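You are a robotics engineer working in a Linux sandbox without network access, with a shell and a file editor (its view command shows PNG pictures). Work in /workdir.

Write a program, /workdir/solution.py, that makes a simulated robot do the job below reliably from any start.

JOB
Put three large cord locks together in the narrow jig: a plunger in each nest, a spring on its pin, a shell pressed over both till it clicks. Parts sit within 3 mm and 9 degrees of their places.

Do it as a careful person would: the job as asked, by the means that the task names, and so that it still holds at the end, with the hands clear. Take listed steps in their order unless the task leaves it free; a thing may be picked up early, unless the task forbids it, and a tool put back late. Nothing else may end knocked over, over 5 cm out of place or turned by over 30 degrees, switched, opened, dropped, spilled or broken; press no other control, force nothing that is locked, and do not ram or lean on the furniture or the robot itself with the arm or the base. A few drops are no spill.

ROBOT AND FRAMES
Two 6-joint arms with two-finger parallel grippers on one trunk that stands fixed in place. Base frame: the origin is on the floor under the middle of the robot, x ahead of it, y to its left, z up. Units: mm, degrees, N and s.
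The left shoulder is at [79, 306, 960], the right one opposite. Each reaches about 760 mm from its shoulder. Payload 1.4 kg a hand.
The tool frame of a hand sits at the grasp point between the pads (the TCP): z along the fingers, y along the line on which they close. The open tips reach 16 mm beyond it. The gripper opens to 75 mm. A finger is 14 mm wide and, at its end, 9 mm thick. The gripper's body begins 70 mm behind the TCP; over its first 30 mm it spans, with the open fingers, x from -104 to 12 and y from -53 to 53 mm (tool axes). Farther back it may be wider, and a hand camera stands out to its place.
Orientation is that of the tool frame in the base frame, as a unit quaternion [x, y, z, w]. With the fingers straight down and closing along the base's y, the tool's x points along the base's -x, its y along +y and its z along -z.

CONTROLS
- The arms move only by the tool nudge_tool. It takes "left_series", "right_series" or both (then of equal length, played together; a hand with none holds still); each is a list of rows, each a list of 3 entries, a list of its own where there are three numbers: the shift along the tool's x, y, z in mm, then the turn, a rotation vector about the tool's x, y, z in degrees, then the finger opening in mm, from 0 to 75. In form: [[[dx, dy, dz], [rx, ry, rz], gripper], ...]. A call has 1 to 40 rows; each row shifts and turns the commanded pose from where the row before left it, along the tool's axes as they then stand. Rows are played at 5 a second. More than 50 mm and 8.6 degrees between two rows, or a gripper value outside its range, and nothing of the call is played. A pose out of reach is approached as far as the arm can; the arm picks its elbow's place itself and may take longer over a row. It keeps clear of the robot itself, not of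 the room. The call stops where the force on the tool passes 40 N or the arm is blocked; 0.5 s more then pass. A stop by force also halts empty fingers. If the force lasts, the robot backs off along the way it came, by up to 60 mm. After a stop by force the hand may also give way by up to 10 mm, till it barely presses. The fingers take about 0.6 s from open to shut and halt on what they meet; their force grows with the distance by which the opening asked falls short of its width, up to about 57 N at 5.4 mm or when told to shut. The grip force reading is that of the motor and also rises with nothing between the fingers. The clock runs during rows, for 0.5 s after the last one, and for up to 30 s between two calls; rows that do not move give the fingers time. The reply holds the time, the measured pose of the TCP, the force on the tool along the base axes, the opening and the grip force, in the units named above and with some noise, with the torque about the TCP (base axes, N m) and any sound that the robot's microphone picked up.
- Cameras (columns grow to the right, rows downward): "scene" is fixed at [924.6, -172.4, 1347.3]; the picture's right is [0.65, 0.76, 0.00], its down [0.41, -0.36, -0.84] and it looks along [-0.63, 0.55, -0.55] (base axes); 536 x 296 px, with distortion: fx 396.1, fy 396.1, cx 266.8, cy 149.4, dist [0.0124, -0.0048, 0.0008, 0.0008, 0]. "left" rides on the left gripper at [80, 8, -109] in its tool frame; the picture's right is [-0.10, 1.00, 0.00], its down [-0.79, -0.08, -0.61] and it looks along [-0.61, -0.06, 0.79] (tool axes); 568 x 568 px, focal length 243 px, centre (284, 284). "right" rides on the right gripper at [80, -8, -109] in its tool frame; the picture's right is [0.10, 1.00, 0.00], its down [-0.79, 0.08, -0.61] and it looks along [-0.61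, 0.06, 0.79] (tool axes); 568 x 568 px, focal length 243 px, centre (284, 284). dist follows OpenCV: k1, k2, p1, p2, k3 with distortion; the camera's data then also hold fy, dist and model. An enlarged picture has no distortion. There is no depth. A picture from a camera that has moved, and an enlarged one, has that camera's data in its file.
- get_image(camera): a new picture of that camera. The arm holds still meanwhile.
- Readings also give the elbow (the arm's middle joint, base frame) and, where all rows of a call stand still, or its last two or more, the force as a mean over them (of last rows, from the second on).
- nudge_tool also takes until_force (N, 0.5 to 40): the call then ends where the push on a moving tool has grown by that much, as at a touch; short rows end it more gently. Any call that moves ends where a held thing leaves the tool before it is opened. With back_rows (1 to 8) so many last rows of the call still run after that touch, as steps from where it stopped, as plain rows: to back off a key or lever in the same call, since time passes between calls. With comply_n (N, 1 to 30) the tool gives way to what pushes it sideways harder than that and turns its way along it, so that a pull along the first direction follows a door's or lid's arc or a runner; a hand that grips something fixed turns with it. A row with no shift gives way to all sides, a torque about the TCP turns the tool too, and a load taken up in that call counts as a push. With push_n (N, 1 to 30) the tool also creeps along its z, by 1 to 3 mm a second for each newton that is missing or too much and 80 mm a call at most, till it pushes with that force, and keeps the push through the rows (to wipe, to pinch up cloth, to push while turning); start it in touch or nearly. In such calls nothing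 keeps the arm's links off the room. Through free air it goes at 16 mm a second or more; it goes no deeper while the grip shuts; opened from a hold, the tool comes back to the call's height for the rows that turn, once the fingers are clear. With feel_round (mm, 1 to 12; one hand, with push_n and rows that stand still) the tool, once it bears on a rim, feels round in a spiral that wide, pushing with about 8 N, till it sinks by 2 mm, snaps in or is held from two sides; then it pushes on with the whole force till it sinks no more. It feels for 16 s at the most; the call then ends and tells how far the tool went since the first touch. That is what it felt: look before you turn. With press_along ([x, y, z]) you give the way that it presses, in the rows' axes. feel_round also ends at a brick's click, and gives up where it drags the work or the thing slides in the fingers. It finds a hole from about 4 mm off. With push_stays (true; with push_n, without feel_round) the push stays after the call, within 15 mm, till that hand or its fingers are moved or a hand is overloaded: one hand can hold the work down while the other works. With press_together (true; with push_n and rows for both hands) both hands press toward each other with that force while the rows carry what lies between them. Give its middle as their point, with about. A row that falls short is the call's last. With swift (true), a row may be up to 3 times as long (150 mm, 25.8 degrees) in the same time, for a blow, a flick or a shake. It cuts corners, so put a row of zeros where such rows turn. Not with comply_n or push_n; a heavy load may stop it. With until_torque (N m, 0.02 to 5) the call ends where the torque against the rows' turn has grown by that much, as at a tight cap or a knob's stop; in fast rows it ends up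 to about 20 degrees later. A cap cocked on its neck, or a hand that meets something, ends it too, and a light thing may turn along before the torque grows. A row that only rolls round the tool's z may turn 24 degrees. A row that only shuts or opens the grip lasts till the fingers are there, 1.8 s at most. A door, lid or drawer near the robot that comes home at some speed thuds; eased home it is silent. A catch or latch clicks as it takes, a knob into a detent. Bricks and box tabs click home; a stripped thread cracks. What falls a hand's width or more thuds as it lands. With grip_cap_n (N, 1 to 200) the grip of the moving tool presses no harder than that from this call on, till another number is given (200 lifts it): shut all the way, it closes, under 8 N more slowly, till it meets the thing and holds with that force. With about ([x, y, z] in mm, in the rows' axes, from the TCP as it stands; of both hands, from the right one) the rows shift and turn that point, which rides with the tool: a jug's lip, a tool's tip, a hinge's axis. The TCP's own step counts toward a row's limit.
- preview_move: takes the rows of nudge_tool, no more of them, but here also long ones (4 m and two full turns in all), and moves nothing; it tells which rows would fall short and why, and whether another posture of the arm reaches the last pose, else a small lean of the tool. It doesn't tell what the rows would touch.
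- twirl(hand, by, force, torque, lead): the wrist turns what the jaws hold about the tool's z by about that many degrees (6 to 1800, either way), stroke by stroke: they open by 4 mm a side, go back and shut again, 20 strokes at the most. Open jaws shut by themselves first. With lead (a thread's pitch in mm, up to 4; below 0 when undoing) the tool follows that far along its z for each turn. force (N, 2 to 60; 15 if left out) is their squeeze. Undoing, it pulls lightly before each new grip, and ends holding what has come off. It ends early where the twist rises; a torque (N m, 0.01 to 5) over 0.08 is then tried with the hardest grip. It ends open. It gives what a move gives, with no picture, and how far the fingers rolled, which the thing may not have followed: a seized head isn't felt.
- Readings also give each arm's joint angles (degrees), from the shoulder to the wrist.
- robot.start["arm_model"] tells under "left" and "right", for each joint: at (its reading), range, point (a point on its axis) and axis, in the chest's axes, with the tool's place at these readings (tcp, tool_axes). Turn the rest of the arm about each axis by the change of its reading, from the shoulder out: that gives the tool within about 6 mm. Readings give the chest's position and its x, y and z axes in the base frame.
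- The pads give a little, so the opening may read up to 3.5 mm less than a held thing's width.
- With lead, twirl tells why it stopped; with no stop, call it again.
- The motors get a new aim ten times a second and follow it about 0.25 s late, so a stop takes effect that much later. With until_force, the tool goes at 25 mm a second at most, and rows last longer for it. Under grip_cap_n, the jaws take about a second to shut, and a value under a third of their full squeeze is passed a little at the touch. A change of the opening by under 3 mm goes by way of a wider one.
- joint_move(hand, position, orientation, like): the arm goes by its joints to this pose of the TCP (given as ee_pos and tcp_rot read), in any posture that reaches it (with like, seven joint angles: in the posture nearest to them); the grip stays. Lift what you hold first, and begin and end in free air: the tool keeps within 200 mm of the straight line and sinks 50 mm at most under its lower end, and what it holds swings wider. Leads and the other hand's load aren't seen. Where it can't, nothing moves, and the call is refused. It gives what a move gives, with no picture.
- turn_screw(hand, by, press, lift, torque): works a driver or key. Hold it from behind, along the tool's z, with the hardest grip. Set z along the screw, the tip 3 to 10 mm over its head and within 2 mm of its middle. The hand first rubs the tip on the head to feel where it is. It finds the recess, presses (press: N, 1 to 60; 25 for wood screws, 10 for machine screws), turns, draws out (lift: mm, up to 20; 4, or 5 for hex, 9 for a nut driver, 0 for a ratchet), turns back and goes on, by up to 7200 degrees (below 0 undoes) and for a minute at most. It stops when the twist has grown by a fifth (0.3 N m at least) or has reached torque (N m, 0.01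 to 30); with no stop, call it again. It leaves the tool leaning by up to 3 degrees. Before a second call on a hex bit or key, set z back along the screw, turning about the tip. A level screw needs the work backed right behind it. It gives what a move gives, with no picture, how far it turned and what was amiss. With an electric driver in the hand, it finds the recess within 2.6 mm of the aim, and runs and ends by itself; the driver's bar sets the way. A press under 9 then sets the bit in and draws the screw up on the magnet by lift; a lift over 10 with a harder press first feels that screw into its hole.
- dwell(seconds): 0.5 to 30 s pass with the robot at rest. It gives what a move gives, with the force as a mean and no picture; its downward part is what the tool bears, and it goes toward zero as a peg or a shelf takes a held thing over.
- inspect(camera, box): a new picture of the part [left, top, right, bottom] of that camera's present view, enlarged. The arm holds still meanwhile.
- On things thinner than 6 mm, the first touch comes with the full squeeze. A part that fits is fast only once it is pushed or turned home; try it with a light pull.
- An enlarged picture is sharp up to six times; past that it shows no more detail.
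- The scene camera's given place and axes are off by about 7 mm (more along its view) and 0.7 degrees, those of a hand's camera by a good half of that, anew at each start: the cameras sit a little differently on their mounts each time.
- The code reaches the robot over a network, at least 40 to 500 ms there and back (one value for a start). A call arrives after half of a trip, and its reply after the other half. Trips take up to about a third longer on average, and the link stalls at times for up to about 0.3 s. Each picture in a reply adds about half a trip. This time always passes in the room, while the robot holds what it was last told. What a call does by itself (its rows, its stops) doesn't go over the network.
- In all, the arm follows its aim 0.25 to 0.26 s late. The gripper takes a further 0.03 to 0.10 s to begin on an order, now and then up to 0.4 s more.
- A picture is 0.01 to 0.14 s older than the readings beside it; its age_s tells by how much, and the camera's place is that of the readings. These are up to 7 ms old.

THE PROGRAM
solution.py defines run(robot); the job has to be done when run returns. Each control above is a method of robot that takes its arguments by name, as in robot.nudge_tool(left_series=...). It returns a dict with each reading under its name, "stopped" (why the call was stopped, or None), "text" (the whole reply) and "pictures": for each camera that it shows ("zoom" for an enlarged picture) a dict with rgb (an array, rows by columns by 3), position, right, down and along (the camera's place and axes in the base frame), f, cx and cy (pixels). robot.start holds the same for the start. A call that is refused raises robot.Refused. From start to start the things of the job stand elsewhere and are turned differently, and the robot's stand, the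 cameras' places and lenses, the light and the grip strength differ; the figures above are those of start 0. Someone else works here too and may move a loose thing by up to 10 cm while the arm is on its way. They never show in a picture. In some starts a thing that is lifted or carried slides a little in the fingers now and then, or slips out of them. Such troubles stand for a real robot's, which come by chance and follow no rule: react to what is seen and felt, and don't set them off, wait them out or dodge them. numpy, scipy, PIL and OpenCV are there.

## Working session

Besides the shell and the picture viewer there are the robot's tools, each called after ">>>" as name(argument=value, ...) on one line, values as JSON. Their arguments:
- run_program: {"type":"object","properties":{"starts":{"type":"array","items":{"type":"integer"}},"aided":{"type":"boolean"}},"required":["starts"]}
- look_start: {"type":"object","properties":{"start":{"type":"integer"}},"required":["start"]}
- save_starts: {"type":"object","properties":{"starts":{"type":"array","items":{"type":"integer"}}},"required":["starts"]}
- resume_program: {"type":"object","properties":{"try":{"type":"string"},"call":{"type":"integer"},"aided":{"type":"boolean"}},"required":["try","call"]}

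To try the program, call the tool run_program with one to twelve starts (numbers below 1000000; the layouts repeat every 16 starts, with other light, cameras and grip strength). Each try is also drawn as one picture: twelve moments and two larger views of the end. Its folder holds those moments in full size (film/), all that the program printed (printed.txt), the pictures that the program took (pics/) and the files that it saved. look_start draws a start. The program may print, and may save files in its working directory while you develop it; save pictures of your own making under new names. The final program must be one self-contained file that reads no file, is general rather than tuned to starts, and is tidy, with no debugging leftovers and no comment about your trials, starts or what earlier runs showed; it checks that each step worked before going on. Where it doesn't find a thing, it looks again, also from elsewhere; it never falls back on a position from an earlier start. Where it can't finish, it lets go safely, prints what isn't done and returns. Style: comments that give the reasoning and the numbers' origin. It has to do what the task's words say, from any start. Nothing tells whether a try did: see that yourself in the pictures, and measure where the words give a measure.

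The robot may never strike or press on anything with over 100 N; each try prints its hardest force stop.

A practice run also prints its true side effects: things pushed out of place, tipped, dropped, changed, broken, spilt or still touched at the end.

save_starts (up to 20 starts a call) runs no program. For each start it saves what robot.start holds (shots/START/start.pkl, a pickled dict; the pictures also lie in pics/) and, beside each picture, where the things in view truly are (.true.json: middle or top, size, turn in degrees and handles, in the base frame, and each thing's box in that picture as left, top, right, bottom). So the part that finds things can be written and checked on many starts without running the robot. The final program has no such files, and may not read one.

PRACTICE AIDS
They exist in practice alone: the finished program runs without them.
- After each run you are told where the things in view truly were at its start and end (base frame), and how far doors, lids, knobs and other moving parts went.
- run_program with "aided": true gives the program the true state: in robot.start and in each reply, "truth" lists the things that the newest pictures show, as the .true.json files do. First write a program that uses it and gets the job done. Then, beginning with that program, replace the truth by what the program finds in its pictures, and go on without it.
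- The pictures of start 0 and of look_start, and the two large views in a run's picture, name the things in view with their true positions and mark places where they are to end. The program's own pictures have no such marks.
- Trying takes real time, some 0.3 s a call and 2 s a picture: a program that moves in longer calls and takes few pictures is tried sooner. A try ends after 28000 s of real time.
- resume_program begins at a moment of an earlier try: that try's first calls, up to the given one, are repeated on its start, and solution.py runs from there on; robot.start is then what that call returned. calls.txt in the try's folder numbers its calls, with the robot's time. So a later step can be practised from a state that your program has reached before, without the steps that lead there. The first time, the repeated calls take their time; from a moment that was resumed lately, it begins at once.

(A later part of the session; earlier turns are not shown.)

```bash
cd /workdir/dev; cat p91_bench.py
```

```text
# ----------------------------------------------------------------------------
# The robot's picture of its work place. All poses are reckoned from the jig's.
# ----------------------------------------------------------------------------
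NESTS = range(3)


def miss(goal, actual, point=(0, 0, 0)):
    """How far a point (mm) and the turn (degrees) are off, in the goal's axes."""
    D = inv(goal) @ actual
    return np.r_[apply(D, point) - point, rotvec(D[:3, :3]) / DEG]


class Bench:
    def __init__(self, robot):
        self.arms = [Arm(robot, hand) for hand in ('left', 'right')]
        self.scene = Camera(robot, 'scene', Node(View(robot.start['pictures']['scene']).read))
        self.furniture = [Node(np.eye(4), block(*b)) for b in (CROSS_BAR, MAST)]
        self.blockers = self.furniture + [n for arm in self.arms for n in (arm.body, arm.limbs)]
        for camera in (self.scene, *(arm.camera for arm in self.arms)):
            camera.blockers = camera.whole.blockers = self.blockers
        self.jig = self.board = self.leaflet = None
        self.parts = []
        self.ghosts = []                      # parts that a closer look did not bear out
        self.unsure = set()                   # nests whose content is in doubt
        self.stale = True                     # something loose may lie elsewhere by now

    def survey(self):
        """Set up the cameras and find the jig, the board and the leaflet."""
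        for arm in self.arms:
            arm.calibrate()
            self.turn_aside(arm)
        if not any(self.find_jig(view, span) for view, span in self.overviews()):
            raise Mishap('the jig was not found')
        self.anchor()
        # The leaflet stands somewhere behind the jig, facing it.
        self.leaflet = Node(self.jig.T @ shift(0, 190, 0), LEAFLET)
        found = [Node(self.jig.T, block(*SIDEBOARD)), Node(self.jig.T @ NEXT_LEAFLET, LEAFLET), self.leaflet]
        self.furniture += found
        self.blockers += found
        slide_fit(self.scene.look(), self.leaflet, 90, 24, self.things)
        self.leaflet.reset(self.leaflet.T, None)

    @staticmethod
    def turn_aside(arm, share=1.0):
        """Swing the drawn-in arm outward, or a share of that way: this is safe before the room is known."""
        arm.follow(joint_line(arm.chain, arm.q, PARKED[arm.hand] * [share, 1, 1, 1, 1, 1], 35))

    def overviews(self):
        """Wide pictures, one after the other, each with how many mm a place in it may be off."""
        yield self.scene.look(), 30
        for arm in self.arms:
            self.turn_aside(arm, -0.2)
            view = arm.look()
            self.turn_aside(arm)
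            yield view, 90

    def find_jig(self, overview, span):
        """The brown board stands out best. The jig is about 138 mm behind it."""
        green, brown, _ = colours(overview.rgb)
        for guess in slab_guesses(overview, brown, green, TABLE + BOARD_TOP, (110, 64), 3):
            view, found = self.scene.look(guess[:3, 3] + TABLE * Z, 140 + span), []
            for turn in HALF_TURN:
                board = Node(shift(0, 0, TABLE) @ guess @ pose(turn), BOARD)
                support = slide_fit(view, board, span, 8)
                jig = Node(board.T @ shift(0, 138, 0), JIG_PLAIN)
                found.append((support + slide_fit(view, jig, 1.5 * span, 10, [board]), board, jig))
            support, board, jig = max(found, key=lambda f: f[0])
            if support > 1.3:
                self.board, self.jig = board, jig
                return True
        return False

    def anchor(self):
        """Settle the scene camera, the jig and the board together; from then on they are given."""
        cam, jig, board = self.scene.node, self.jig, self.board
        cam.reset(cam.local, spread(8, 0.8))
        jig.shape = JIG
        views = [self.scene.look(T[:3, 3], 70) for T in (jig.T, board.T)]
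        pairs = [(v, b) for v in views for b in (board, jig)]
        fit(pairs, blurs=(4, 3, 2, 1))
        jig.reset(jig.local, None)
        fit(pairs, blurs=(2, 1))
        for node in (cam, board):
            node.reset(node.local, None)

    def track(self):
        """Follow the board and the leaflet: they stand loose, so they may be moved or pushed."""
        whole, close = self.scene.look(), self.scene.look(self.board.T[:3, 3], 130)
        for view, thing, span, usual in ((whole, self.leaflet, 125, 0.55), (whole, self.board, 125, 0.55),
                                         (close, self.board, 6, 1.0)):
            probe, T = Probe(view, thing, self.things, 4, 4.0), thing.T
            if probe.n > 0.3 * probe.whole and probe.support() < usual:
                if slide_fit(view, thing, span, span / 4, self.things) > max(probe.support() + 0.1, 0.7):
                    self.stale |= norm(gap(thing.T, T)[:3]) > 6
                    T = thing.T
                thing.reset(T, None)

    # --- What is where ------------------------------------------------------
    @property
    def things(self):
        return [self.jig, self.board, *self.parts]

    def loose(self, kind):
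        return [p for p in self.parts if p.kind is kind and p.nest is None]

    def seated(self, kind, nest):
        return next((p for p in self.parts if p.kind is kind and p.nest == nest), None)

    def seat(self, kind, nest):
        """Where a part belongs: the spring and the shell go by the plunger, which has a little play."""
        plunger = None if kind is PLUNGER else self.seated(PLUNGER, nest)
        if plunger:
            return plunger.T @ shift(0, 0, kind.seat - PLUNGER.seat)
        return self.jig.T @ shift((nest - 1) * NEST_PITCH, 0, kind.seat)

    def nests_near(self, point, margin):
        x, y, _ = apply(inv(self.jig.T), point)
        return {n for n in NESTS if max(abs(x - (n - 1) * NEST_PITCH) - MOUTH[0], abs(y) - MOUTH[1]) < margin}

    def levels(self, point, margin):
        """The heights of the surfaces that lie within a margin of being under a point."""
        found, covered = [], False
        for thing, half, top in ((self.board, (110, 64), BOARD_TOP), (self.jig, (105, 26), NEST_FLOOR)):
            beyond = (np.abs(apply(inv(thing.T), point)[:2]) - half).max()
            found += [TABLE + top] * bool(beyond < margin)
            covered |= beyond < -margin
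        return found + [TABLE] * (not covered)

    def allowed(self, points):
        """Where on the table a part of this job may lie."""
        return ((outside(prism(self.jig.T, *WORK, (0, 99)), points) < 0)
                & (outside(leaflet_prism(self.leaflet.T, 8), points * [1, 1, 0] + TABLE * Z) > 0))

    def space(self, without=(), nest=None, extra=()):
        """The obstacles. Fingertips may come as close to the parts in `nest` as to the jig."""
        J, B = self.jig.T, self.board.T
        parts = [p for p in self.parts if p not in without and p.parent is None] + list(extra)
        floors = [prism(J, *MAT, (0, 0)), prism(B, (-110, 110), (-64, 64), (0, BOARD_TOP)),
                  prism(J, (-105, 105), (-26, 26), (0, NEST_FLOOR)), prism(J, (-128, 128), (-12, 12), (0, 6))]
        floors += [prism(J, (x - 19.7, x + 19.7), (-7.2, 7.2), (0, NEST_RIM)) for x in NEST_PITCH * np.arange(-1, 2)]
        floors += [prism_round(p) for p in parts if nest is not None and p.nest == nest]
        others = [prism_round(p) for p in parts if nest is None or p.nest != nest]
        others += [prism(B, *holder) for holder in BOARD_HOLDERS]
        # What was not measured closely gets a margin.
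        others += [leaflet_prism(self.leaflet.T, 12), leaflet_prism(J @ NEXT_LEAFLET, 12), prism(J, *SIDEBOARD, 15),
                   prism(J, *NEXT_PLACE, 5), prism(np.eye(4), *CROSS_BAR, 10)]
        return Space(floors, others)

    def spots(self, step, inset):
        return apply(self.jig.T, grid(*[np.arange(low + inset, high - inset, step) for low, high in WORK], [1.0]))

    def free_spots(self):
        """A dozen places on the mat, well apart, where a part can be set down in the scene camera's sight."""
        spots = self.spots(15, 50)
        room = self.space().gaps(spots)[:, 1:].min(1)
        seen = self.scene.whole.inside(self.scene.whole.project(spots), 12) & ~hidden(
            spots, self.scene.node.T[:3, 3], [self.jig, self.board, *self.furniture])
        merit = np.minimum(room, 90) - 30 * ~seen - 0.05 * np.linalg.norm(spots - self.jig.T[:3, 3], axis=1)
        spots, merit = spots[room > 33], merit[room > 33]
        return [spots[k] - Z for k in peaks(spots, merit, 70, 12)]

    # --- Getting about ------------------------------------------------------
    def park(self, but=None):
        for arm in self.arms:
            if arm is not but and np.abs(arm.q - PARKED[arm.hand]).max() > 5 * DEG:
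                self.drive(arm, PARKED[arm.hand])

    def travel(self, arm, q):
        """Go to joint readings, with the other arm out of the way."""
        self.park(but=arm)
        self.drive(arm, q)

    def drive(self, arm, q):
        # A part may stand anywhere unseen: on the board it is 37 mm high.
        space = Space([], [*self.space().planes, prism(self.jig.T, *MAT, (0, 33))])
        run_up = RUN_UP * np.sign(q[0] - arm.q[0])
        path = route(arm, q - run_up, space, next((p for p in self.parts if p.parent is arm.tool), None))
        if path is None:
            raise Mishap(f'no clear way was found for the {arm.hand} arm')
        arm.follow([*path, q - run_up, q - run_up / 2, q])
        if norm(gap(arm.chain.forward(q), arm.read)[:3]) > 20:
            raise Mishap(f'the {arm.hand} arm did not get there')

    def vantage(self, target, arms, merit):
        """Bring a hand's camera to where it looks down on a point past its fingers. merit(eye) rates a place."""
        options, space = [], self.space()
        for arm in arms:
            toward = heading(arm.chain.points[0] - target)
            views = grid([230, 290, 370, 470, 580], [28, 40, 52], [-70, -45, -20, 0, 20, 45, 70])
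            tools = []
            for far, slant, side in views:
                R = rot(Z * (toward + side * DEG)) @ rot(Y * slant * DEG)
                tool = R @ rot(X * np.pi) @ rot(Y * 12 * DEG)
                tools.append(pose(tool, target + far * R[:, 2] - tool @ arm.given_mount[:3, 3]))
            q, room = arm.chain.inverse(np.array(tools))
            clear = np.minimum(space.hand(np.array(tools), hand_balls(60), 40).min(0), space.links(arm.chain, q))
            for k in np.nonzero((room > 6 * DEG) & (q[:, 2] > 40 * DEG) & (clear > 35))[0]:
                eye = apply(tools[k], arm.given_mount[:3, 3])
                # A place that this arm has looked from before has less to add.
                used = sum(np.abs(q[k] - before).max() < 8 * DEG for before in arm.lookouts)
                options.append((merit(eye) - views[k] @ [1 / 300, 0, 0] - abs(views[k, 2]) / 400 - 0.3 * used
                                - 0.2 * (not arm.error.places), arm, q[k]))
        if not options:
            raise Mishap('no place was found to look from')
        _, arm, q = max(options, key=lambda o: o[0])
        arm.lookouts.append(q)
        self.travel(arm, q)
        self.fix(arm)
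        return arm

    def fix(self, arm):
        """Find the hand's true pose from a whole picture of the jig and the board."""
        view = arm.look()
        restore = remember([arm.tool])
        # Before the first fix the readings may be 6 degrees off, later under 2.
        support = register(view, arm.tool, [self.jig, self.board], 2 if arm.error.places else 7, self.parts,
                           1 if arm.error.places else 3)
        if support < 0.72:
            restore()
        arm.sync()
        return support

    def introduce(self, arm):
        """An arm does no fine work before its readings have been checked against the jig."""
        for x in (0, 80, -80):
            if not arm.error.places:
                self.vantage(apply(self.jig.T, [x, -70, 0]), [arm], lambda eye: 0.0)
        if not arm.error.places:
            raise Mishap(f'the {arm.hand} hand did not find the jig')

    # --- Taking stock -------------------------------------------------------
    def complete(self):
        return all(sum(p.kind is kind and p.doubt < 5 for p in self.parts) >= len(NESTS) for kind in KINDS)

    def note(self, view):
        """Forget the loose parts that a view shows to be gone, and add those that are new in it."""
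        for part in [p for p in self.parts if p.parent is None and (p.nest is None or p.kind is not SPRING)]:
            trial = Part(part.kind, part.T, spread(1, 2))
            others = [t for t in self.things if t is not part]
            fit([(view.frozen(), trial)], others, (3, 2, 1), 3.0)
            share = judge(view, trial, others)[0]
            if share is not None and share < 0.55:
                if part.nest is None:
                    self.parts.remove(part)
                elif not self.seated(SHELL, part.nest) or part.kind is SHELL:
                    self.unsure.add(part.nest)
        for part in find_parts(view, self.allowed, self.levels, self.parts, [self.jig, self.board]):
            part.doubt += 5 * sum(g.kind is part.kind and norm(g.T[:3, 3] - part.T[:3, 3]) < 6 for g in self.ghosts)
            nests = self.nests_near(part.T[:3, 3], 2)
            self.unsure |= nests
            self.parts += [] if nests else [part]
        for kind in KINDS:
            ranked = sorted((p for p in self.parts if p.kind is kind), key=lambda p: p.doubt)
            self.parts = [p for p in self.parts if p not in ranked[len(NESTS):] or p.doubt < 1.5]

    def review(self, looks):
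        """Find the loose parts with the scene camera and then, while some are missing, with the hands."""
        self.park()
        self.track()
        spots = self.spots(10, 0)
        spots = spots[self.allowed(spots)]
        spots[:, 2] = [self.levels(s, 0)[0] + 4 for s in spots]

        def shown(view):
            return view.inside(view.project(spots)) & ~view.blocked(spots, self.things)

        seen = shown(self.scene.whole)
        self.note(self.scene.scan(np.r_[spots[seen], spots[seen] + 30 * Z], 3.0))
        self.stale = False
        # A spring is easily missed against the jig and the board, and most parts lie near them.
        nearness = np.exp(-(np.linalg.norm(spots - apply(self.jig.T, [0, -60, 0]), axis=1) / 220) ** 2)
        chance = nearness * np.where(seen, 0.04 + 0.2 * (self.space().gaps(spots)[:, 1:3].min(1) < 20), 1)
        close = np.linalg.norm(spots[:, None] - spots[None, ::3], axis=2) < 100
        for _ in range(looks):
            if self.complete() or self.unsure:
                return
            k = (chance @ close).argmax()
            near = close[:, k]
            arm = self.vantage(spots[::3][k], self.arms, lambda eye: 3 * np.average(
                ~hidden(spots[near], eye, [*self.things, self.leaflet]), weights=chance[near]))
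            if arm.error.places:
                whole = arm.camera.whole
                view = arm.camera.scan(spots[near & whole.inside(whole.project(spots))], 3.2)
                self.note(view)
                chance[shown(view)] *= 0.15
                chance[near] *= 0.4
            self.introduce(arm)

    def examine(self, nest, arm=None):
        """See what a nest holds, and whether that sits right: from where an arm is, or from a good place."""
        middle = self.jig.T @ [(nest - 1) * NEST_PITCH, 0, SPRING.seat, 1]
        middle, before = middle[:3], {kind: self.seated(kind, nest) for kind in KINDS}
        others = [t for t in self.things if t not in before.values()]
        if arm is None:
            # Heights show best from low down and across the jig.
            arm = self.vantage(middle, self.arms, lambda eye: abs(unit(eye - middle) @ self.jig.T[:3, 1])
                               - 3 * hidden(middle[None], eye, [*others, self.leaflet])[0])
        own, scene = views = arm.look(middle, 45), self.scene.look(middle, 40)
        sights = [(own, self.jig, 2), (scene, arm.body, 2)]
        if not observe(sights, self.things)[0]:
            raise Mishap(f'nest {nest + 1} was not seen clearly')
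        found = []
        for kind in (SHELL, PLUNGER):
            seat = self.jig.T @ shift((nest - 1) * NEST_PITCH, 0, kind.seat)
            share, T = seek_in_plane(views, kind, shift(0, 0, 4) @ seat, seat, 8, 24, others)
            if share > 0.66:
                found.append(Part(kind, T, spread(1, 2)))
                observe(sights + [(view, found[0], 0) for view in views], others)
                off = miss(seat, found[0].T)
                found[0].clicked = bool(before[kind] and before[kind].clicked)
                # Till it has clicked, the spring holds the shell 1.5 mm higher.
                found[0].home = off[2] < (0.75 if kind is SHELL and not found[0].clicked else 1.4) and norm(off[3:]) < 6
                break
        if found and found[0].kind is SHELL:
            # It hides the other two, which were checked as it came down.
            found += [before[k] for k in (PLUNGER, SPRING) if before[k]]
        elif found and found[0].home and spring_shows(own, found[0], others):
            found.append(Part(SPRING, found[0].T @ shift(0, 0, SPRING.seat - PLUNGER.seat), None))
            found[1].home = True
        for part in found:
            part.nest = nest
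        self.parts = others[2:] + found
        self.unsure.discard(nest)
        self.stale |= any(part and not self.seated(kind, nest) for kind, part in before.items())
```

```bash
cd /workdir/dev; cat p3_models.py p5_kin.py; cat t36.py
```

```text
# ----------------------------------------------------------------------------
# The things. All sizes were measured from enlarged pictures.
# A part's frame: origin in its middle, x along its length, z up as it sits in the jig.
# The jig's and the board's: origin on the table, x along the length.
# ----------------------------------------------------------------------------
TABLE = 740.0
NEST_PITCH, NEST_FLOOR, NEST_RIM = 68.5, 16.8, 24.1
BOARD_TOP = 9.0
PLUNGER_HALF = np.array([15.33, 3.12, 11.4])
SHELL_HALF = np.array([20.83, 6.48, 14.04])
SPRING_HALF = np.array([2.6, 2.6, 8.4])
NOTCH_FLOOR, PIN_TIP = 3.34, 12.95
MOUTH = 15.8, 3.5
FINGER_TIP = 16.0


def rectangle(a, b, z, x=0.0):
    return [[x - a, -b, z], [x + a, -b, z], [x + a, b, z], [x - a, b, z], [x - a, -b, z]]


def oval(a, b, power, y, count=40):
    t = (np.arange(count) + 0.5) * 2 * np.pi / count
    r = (np.abs(np.cos(t)) ** power + np.abs(np.sin(t)) ** power) ** (-1 / power)
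    return np.c_[a * r * np.cos(t), np.full(count, y), b * r * np.sin(t)]


def hole(x, y, z, radius):
    t = np.linspace(0, 2 * np.pi, 17)
    return np.c_[x + radius * np.cos(t), np.full(17, y), z + radius * np.sin(t)]


def disc(radius, z, count=12, x=0.0, y=0.0):
    t = np.arange(count) * 2 * np.pi / count
    return np.c_[x + radius * np.cos(t), y + radius * np.sin(t), np.full(count, z)]


def jig_shape(detail=True):
    shape = Shape().solid(box(105.1, 26.0, (0, NEST_FLOOR)))
    # The foot of the bar lies in its own soft shadow, which would pull the fit outward.
    shape.cuts = [([-106, -27, -1], [106, 27, 0.5])]
    for side in (-1, 1):
        shape.solid(box((side * 105.1, side * 127.4), 12, (0, 3.6)))
    for x in NEST_PITCH * np.arange(-1, 2):
        shape.solid(box((x - 19.65, x + 19.65), 7.18, (NEST_FLOOR, NEST_RIM)), hides=not detail)
        if detail:
            shape.line(rectangle(17.1, 4.94, NEST_RIM, x), Z).line(rectangle(15.8, 3.5, 22.5, x), Z)
            for side in (-1, 1):
                for (a, b), (c, d) in ((((-19.65, 19.65), (3.5, 7.18)), ((-19.65, 19.65), (4.94, 7.18))),
                                       (((15.8, 19.65), (-7.18, 7.18)), ((17.1, 19.65), (-7.18, 7.18)))):
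                    shape.solid(np.r_[box(a, b, (NEST_FLOOR, 22.5)), box(c, d, (NEST_FLOOR, NEST_RIM))]
                                * [side, side, 1] + [x, 0, 0], edges=False)
    return shape


# The board's holders as boxes: for shells, springs and plungers.
BOARD_HOLDERS = [((x - a, x + a), (y - b, y + b), (BOARD_TOP, top)) for x in (-75.4, 0, 75.4)
                 for a, y, b, top in ((14.4, 46.5, 3.0, 30.5), (1.2, 2.0, 1.2, 16.5), (18.6, -43.5, 5.7, 14.9))]


def board_shape():
    shape = Shape().solid(box(110, 64, (0.8, BOARD_TOP)))
    for k, holder in enumerate(BOARD_HOLDERS):
        if k % 3 != 1:
            shape.solid(box(*holder))
    return shape


def plunger_shape():
    a, h, b = PLUNGER_HALF
    notch = 3.36
    shape = Shape().solid(np.concatenate([oval(a - inset, b - inset, 5.2, side * y, 48) for side in (-1, 1)
                                          for y, inset in ((h, 0.58), (h - 0.58, 0))]),
                          crease=180, bright=True, hides=False)
    shape.cuts = [([-notch + 0.1, -5, 10], [notch - 0.1, -1.6, 12]), ([-notch + 0.1, 1.6, 10], [notch - 0.1, 5, 12])]
    shape.solid(box(a - 2, h - 0.1, (2 - b, NOTCH_FLOOR)), edges=False)
    for side in (-1, 1):
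        shape.solid(np.r_[box((side * notch, side * 10), h - 0.1, (2 - b, b - 0.4)),
                          box((side * notch, side * (a - 1)), h - 0.1, (4 - b, b - 4))], edges=False)
        y = side * h
        shape.line(hole(-8.71, y, 4.24, 3.83), side * Y).line(hole(8.71, y, 4.24, 3.83), side * Y)
        shape.line([[-notch, y, b - 0.5], [-notch, y, NOTCH_FLOOR], [notch, y, NOTCH_FLOOR],
                    [notch, y, b - 0.5]], side * Y)
        shape.line([[side * notch, 0.5 - h, b], [side * notch, h - 0.5, b]], Z)
    return shape.solid(np.r_[disc(1.37, NOTCH_FLOOR), disc(1.37, 10.9), disc(0.58, PIN_TIP)], crease=180)


def shell_shape():
    a, h, b = SHELL_HALF
    rings = ((h, 2.94), (5.44, 0.94), (3.48, 0))
    shape = Shape().solid(np.concatenate([oval(a - inset, b - inset, 2.63, side * y)
                                          for side in (-1, 1) for y, inset in rings]), crease=180, bright=True)
    for side in (-1, 1):
        y = side * h
        shape.line(hole(-8.73, y, 0, 3.68), side * Y, 0).line(hole(8.73, y, 0, 3.68), side * Y, 0)
        shape.line([[-0.9, y, -3.55], [0.9, y, -3.55], [0.9, y, 2.6], [-0.9, y, 2.6], [-0.9, y, -3.55]],
                   side * Y, 0)
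    # The mouth follows the rounded underside.
    x = np.linspace(-MOUTH[0], MOUTH[0], 9)
    lip = np.c_[x, np.full(9, MOUTH[1]), -b * (1 - np.abs(x / a) ** 2.63) ** (1 / 2.63)]
    rim = np.r_[lip, lip[::-1] * [1, -1, 1], lip[:1]]
    for ends in zip(rim, rim[1:]):
        shape.line(ends, np.mean(ends, 0) * [0.035, 0.04, 0] - Z, 0)
    return shape


# A finger's cross-sections in the tool frame, y counted from the pad's face.
FINGER = np.array([[(5.4, 3.7, -50), (7.2, 22.9, -50), (-63.1, 23.2, -50), (-63.8, 4.7, -50)],
                   [(4.0, 0.5, -12.8), (6.8, 7.65, -12.8), (-30.1, 7.8, -12.8), (-29.8, 0.67, -12.8)],
                   [(5.2, 0, 16), (5.95, 2.76, 16), (-5.0, 2.3, 16), (-5.2, -0.13, 16)]])


def finger_shape(width):
    shape = Shape()
    for side in (-1, 1):
        root, knee, tip = (FINGER + Y * width / 2) * [1, side, 1]
        shape.solid(np.r_[root, knee], crease=180).solid(np.r_[knee, tip], crease=180)
    shape.cuts = [([-200, -200, -200], [200, 200, -25]), ([-200, -200, -13.2], [200, 200, -12.4])]
    return shape


def hand_shape(width):
    """The fingers with the gripper's body behind them, for what they hide."""
    shape = finger_shape(width)
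    for side in (-1, 1):
        shape.solid(box((-70, 8), side * (width / 2 + np.array([0, 27])), (-75, -49)), edges=False)
    return shape.solid(box((-104, 12), 56, (-110, -62)), edges=False).solid(
        box((-80, -8), 36, (-260, -100)), edges=False)


class Coil(Shape):
    """A spring has no outline of its own: it is fitted as a cylinder to the patch of its wires."""

    def probe(self, view, body, *rest):
        # The patch's border is only good to 0.6 mm: both sides must keep pulling.
        return Probe(view.wires(body.T), body, *rest, soft=0.6)


def leaflet_shape():
    """An A3 sheet that leans back by 30 degrees on a stand."""
    sheet = [[-210, -96.5, 0], [-210, 55, 264], [210, 55, 264], [210, -96.5, 0], [-210, -96.5, 0]]
    return Shape().solid(np.r_[sheet, box(210, 96.5, (0, 0))], edges=False).line(sheet, [0, -0.87, 0.5], 0)


def block(x, y, z):
    return Shape().solid(box(x, y, z), edges=False)


JIG, JIG_PLAIN, BOARD, LEAFLET = jig_shape(), jig_shape(False), board_shape(), leaflet_shape()
# The jig is screwed to the bench, so the bench's own things are given in the jig's frame:
# the mat, the part of it that belongs to this job, the sideboard and the next work place.
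MAT = (-700, 280), (-320, 400)
WORK = (-310, 280), (-320, 200)
SIDEBOARD = (290, 800), (-97, 900), (0, 306)
NEXT_PLACE = (-700, -315), (-320, 100), (0, 45)
NEXT_LEAFLET = shift(-487, 192, 0)
# The robot's cross bar and mast, in the base frame.
CROSS_BAR = (-165, 165), (-430, 430), (785, 850)
MAST = (-35, 35), (-35, 35), (850, 1600)


class Kind:
    """A kind of part.

    rests: how it can lie on a level surface: the turn from upright, and the yaws that differ.
    twins: the turns that leave it looking the same.
    grips: the axis that the fingers close along, the point that they aim at, and a cost.
    bite: how far the fingertips reach beyond that point.
    seat: the height of its middle over the table when it is in its place.
    drop: how far above that place it is let go.
    """

    def __init__(self, name, shape, half, rests, twins, grips, bite, seat, drop=0.0):
        self.name, self.shape, self.half, self.grips = name, shape, half, grips
        self.rests = [(rot(turn * DEG), span * DEG) for turn, span in rests]
        self.twins = np.array([pose(R) for R in twins])
        self.bite, self.seat, self.drop = bite, seat, drop

    def height(self, R):
        """Of its middle over the surface that it rests on."""
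        return float(-(self.shape.corners @ R[2]).min())


HALF_TURN = [np.eye(3), rot(Z * np.pi)]
PLUNGER = Kind('plunger', plunger_shape(), PLUNGER_HALF, [(0 * X, 180), (90 * X, 360), (90 * Y, 360)], HALF_TURN,
               [(Y, 5.5 * Z, 0.0), (X, 3 * Z, 1.5)] + [(a * Z, b * 8.5 * X, 4.0) for a in (-1, 1) for b in (-1, 1)],
               bite=4.0, seat=NEST_FLOOR + PLUNGER_HALF[2] + 0.6)
SPRING = Kind('spring', Coil().solid(np.r_[disc(2.6, -8.4, 24), disc(2.6, 8.4, 24)], hides=False, crease=180,
                                     bright=True), SPRING_HALF, [(0 * X, 1), (90 * X, 180)],
              [rot(X * end) @ rot(Z * yaw) for end in (0, np.pi) for yaw in np.arange(0, 360, 10) * DEG],
              [(Y, 4 * Z, 0.0)], bite=3.5, seat=PLUNGER.seat + NOTCH_FLOOR + SPRING_HALF[2], drop=5.0)
SHELL = Kind('shell', shell_shape(), SHELL_HALF, [(0 * X, 180), (90 * X, 360), (180 * X, 180)], HALF_TURN,
             [(Y, 3 * Z, 0.0), (X, 0 * Z, 1.5), (Z, 0 * Z, 2.0), (-Z, 0 * Z, 2.0)],
             bite=6.0, seat=PLUNGER.seat + 9.6)
KINDS = PLUNGER, SPRING, SHELL


# ----------------------------------------------------------------------------
# Arm kinematics.
# ----------------------------------------------------------------------------
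JOINTS = [0, 1, 3, 4, 5, 6]                   # the third of the seven readings is no joint


def read_pose(reply, hand):
    return pose(Rotation.from_quat(reply[hand + '_tcp_rot']).as_matrix(), reply[hand + '_ee_pos'])


class Chain:
    """An arm: base turn, three parallel pitch joints, then two wrist joints whose axes meet."""

    def __init__(self, start, hand):
        model = start['arm_model'][hand]
        chest = pose(Rotation.from_matrix(np.array(start['chest axes']).T).as_matrix(),
                     start['chest position'])
        at = np.array(model['at'])[JOINTS] * DEG
        axes = unit(np.array(model['axis'])[JOINTS]) @ chest[:3, :3].T
        points = apply(chest, np.array(model['point'])[JOINTS])
        self.limits = np.array(model['range'])[JOINTS] * DEG
        # Undo the readings to get the axes at zero.
        undo = np.eye(4)
        self.axes, self.points = np.zeros((6, 3)), np.zeros((6, 3))
        for k in range(6):
            self.axes[k], self.points[k] = undo[:3, :3] @ axes[k], apply(undo, points[k])
            undo = screw(self.axes[k], self.points[k], -at[k]) @ undo
        tool = pose(Rotation.from_matrix(np.array(model['tool_axes']).T).as_matrix(), model['tcp'])
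        self.tool = undo @ chest @ tool
        # The wrist's centre, and the arm's plane at zero with (out, up) as its coordinates.
        self.wrist = self.points[4] + self.axes[4] * ((self.points[5] - self.points[4]) @ self.axes[4])
        self.out = unit(np.cross(self.axes[1], Z))
        self.flat = [complex((p - self.points[0]) @ self.out, p[2])
                     for p in (*self.points[1:4], self.wrist)]

    def links(self, q):
        frames = [np.eye(4)]
        for k in range(6):
            frames.append(frames[-1] @ screw(self.axes[k], self.points[k], q[k]))
        return frames

    def forward(self, q):
        return self.links(q)[6] @ self.tool

    def jacobian(self, q):
        """The tool's shift and turn (base axes) per radian of each joint."""
        frames = self.links(q)
        tcp = (frames[6] @ self.tool)[:3, 3]
        axes = np.array([F[:3, :3] @ a for F, a in zip(frames, self.axes)])
        points = np.array([apply(F, p) for F, p in zip(frames, self.points)])
        return np.c_[np.cross(axes, tcp - points), axes].T

    def skeleton(self, q):
        """Shoulder, elbow, forearm's end and wrist centre for joint angles (..., 6)."""
        pitch = np.cumsum(q[..., 1:4], -1)
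        flat = self.flat[0] + np.cumsum(np.diff(self.flat) * np.exp(-1j * pitch), -1)
        flat = np.concatenate([np.full_like(flat[..., :1], self.flat[0]), flat], -1)
        way = heading(self.out) + q[..., :1] * np.sign(self.axes[0, 2])
        return np.stack([self.points[0, 0] + flat.real * np.cos(way),
                         self.points[0, 1] + flat.real * np.sin(way), flat.imag], -1)

    def inverse(self, T):
        """Joint angles (elbow up) for tool poses (..., 4, 4), and their least distance from a limit.

        That distance is negative out of reach.
        """
        D = np.asarray(T) @ inv(self.tool)
        wrist = D[..., :3, :3] @ self.wrist + D[..., :3, 3]
        dx, dy = wrist[..., 0] - self.points[0, 0], wrist[..., 1] - self.points[0, 1]
        turn = np.angle((dx + 1j * dy) * np.exp(-1j * heading(self.out)))
        c, s = np.cos(turn)[..., None], np.sin(turn)[..., None]
        out = c * self.out + s * np.cross(Z, self.out)
        side = np.cross(Z, out)
        roll_axis = D[..., :3, :3] @ self.axes[5]
        # At zero the roll axis lies along the pitch axis: the fifth angle is the one between them.
        start = self.axes[5] @ self.axes[1]
        q5 = np.arccos(np.clip((roll_axis * side).sum(-1) * np.sign(start), -1, 1))
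        bend_axis = unit(np.cross(side * np.sign(start), roll_axis))
        bend0 = complex(self.axes[4] @ self.out, self.axes[4, 2])
        pitch = -np.angle(((bend_axis * out).sum(-1) + 1j * bend_axis[..., 2]) / bend0)
        turned = D[..., :3, :3] @ self.axes[4]
        q6 = np.arctan2((np.cross(bend_axis, turned) * roll_axis).sum(-1), (bend_axis * turned).sum(-1))
        shoulder, elbow, fore, centre = self.flat
        span = np.hypot(dx, dy) + 1j * wrist[..., 2] - (centre - fore) * np.exp(-1j * pitch) - shoulder
        a, b, d = abs(elbow - shoulder), abs(fore - elbow), np.abs(span)
        cos_bend = (d * d - a * a - b * b) / (2 * a * b)
        bend = np.arccos(np.clip(cos_bend, -1, 1))
        upper = np.angle(span) + np.arctan2(b * np.sin(bend), a + b * np.cos(bend))
        q2 = np.angle(elbow - shoulder) - upper
        q3 = np.angle(fore - elbow) - (upper - bend) - q2
        q = np.stack([turn * np.sign(self.axes[0, 2]), q2, q3, pitch - q2 - q3, q5, q6], -1)
        q = (q + np.pi) % (2 * np.pi) - np.pi
        room = np.minimum(q - self.limits[:, 0], self.limits[:, 1] - q).min(-1)
        return q, np.where(cos_bend > 1, (a + b - d) / a - 0.04, room)


from env import *
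import time
BN=pickle.load(open('bench.pkl','rb')); TR=pickle.load(open('truth.pkl','rb'))
WORLDS=pickle.load(open('worlds.pkl','rb'))
class Fake:
    def __init__(s,st): s.start=st
def world(k):
    st,Jt=WORLDS[k]; b=BN[k]; job=Job(Fake(st)); B=job.bench; J=b['jig']; C=J@inv(Jt)
    B.scene.node.reset(b['cam'],None); B.jig=Node(J,JIG); B.board=Node(b['board'],BOARD); B.leaflet=Node(b['leaflet'],LEAFLET)
    f=[Node(J,block(*SIDEBOARD)),Node(J@NEXT_LEAFLET,LEAFLET),B.leaflet]; B.blockers+=f; B.furniture+=f
    for a in B.arms: a.sync(a.chain.forward(PARKED[a.hand]))
    for t in TR[k]:
        kind=[x for x in KINDS if x.name in t['name']][0]; Rz=rot(Z*t['yaw']*DEG); c=np.array(t['centre'])
        rest=np.eye(3) if t['tilt']<20 else rot(Y*np.pi/2) if kind is PLUNGER and c[2]>754 else rot(X*np.pi/2)
        if t['tilt']>20 and kind is SPRING: Rz=rot(Z*(t['yaw']+90)*DEG)
        c[2]=(749 if t['foot_top_z'][0]>745 else 740)+kind.height(rest); B.parts.append(Part(kind,C@pose(Rz@rest,c),spread(1,1)))
    return job
def tilt(T): return np.arccos(-T[2,2])/DEG
def play(job):
    B=job.bench; t0=time.time(); order=best_order(B); print(''.join(k.name[1]+str(n) for k,n in order),f'[{time.time()-t0:.0f}s]',end=' ')
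    for kind,nest in order:
        for _ in range(5):
            t0=time.time(); P=Planner(B,kind,nest); g=P.grasp(B.loose(kind),job.grudge)
            if g is None:
                print('NO PLAN',kind.name,nest,'last',P.last.min().round(1),end=' | '); p=B.loose(kind)[0]; p.reset(B.seat(kind,nest),None); p.nest=nest; break
            p,arm=g.part,g.arm; tool=p.T@g.grip; hold=inv(g.grip)
            if g.rough:
                across=hold[:3,:3]@g.axis; hold=pose(swing(across,Y*np.sign(across[1]))@hold[:3,:3],hold[:3,3]*[1,0,1])
            p.parent=arm.tool; p.reset(hold,None); arm.width=g.width
            try: T,final=P.target(arm,p,0)
            except Mishap as e: print('NO TARGET',end=' | '); T,final=B.seat(kind,nest),True
            print(f'{kind.name[:2]}{nest}{"" if final else "*"}{"R" if g.rough else ""}:{arm.hand[0]}{"xyz"[np.abs(g.axis).argmax()]} {tilt(tool):.0f}/{tilt(T@inv(hold)):.0f} c{g.cost:.0f}'+(f' [{time.time()-t0:.0f}s]' if time.time()-t0>5 else ''),end=' | ')
            p.parent=None; p.reset(T,spread(1,1))
            if final: p.nest=nest; break
        else: print('LOOP',end=' | ')
    print(flush=True)
if __name__=='__main__':
  for k in map(int,sys.argv[1:]):
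    print(k,end=': '); play(world(k))
```

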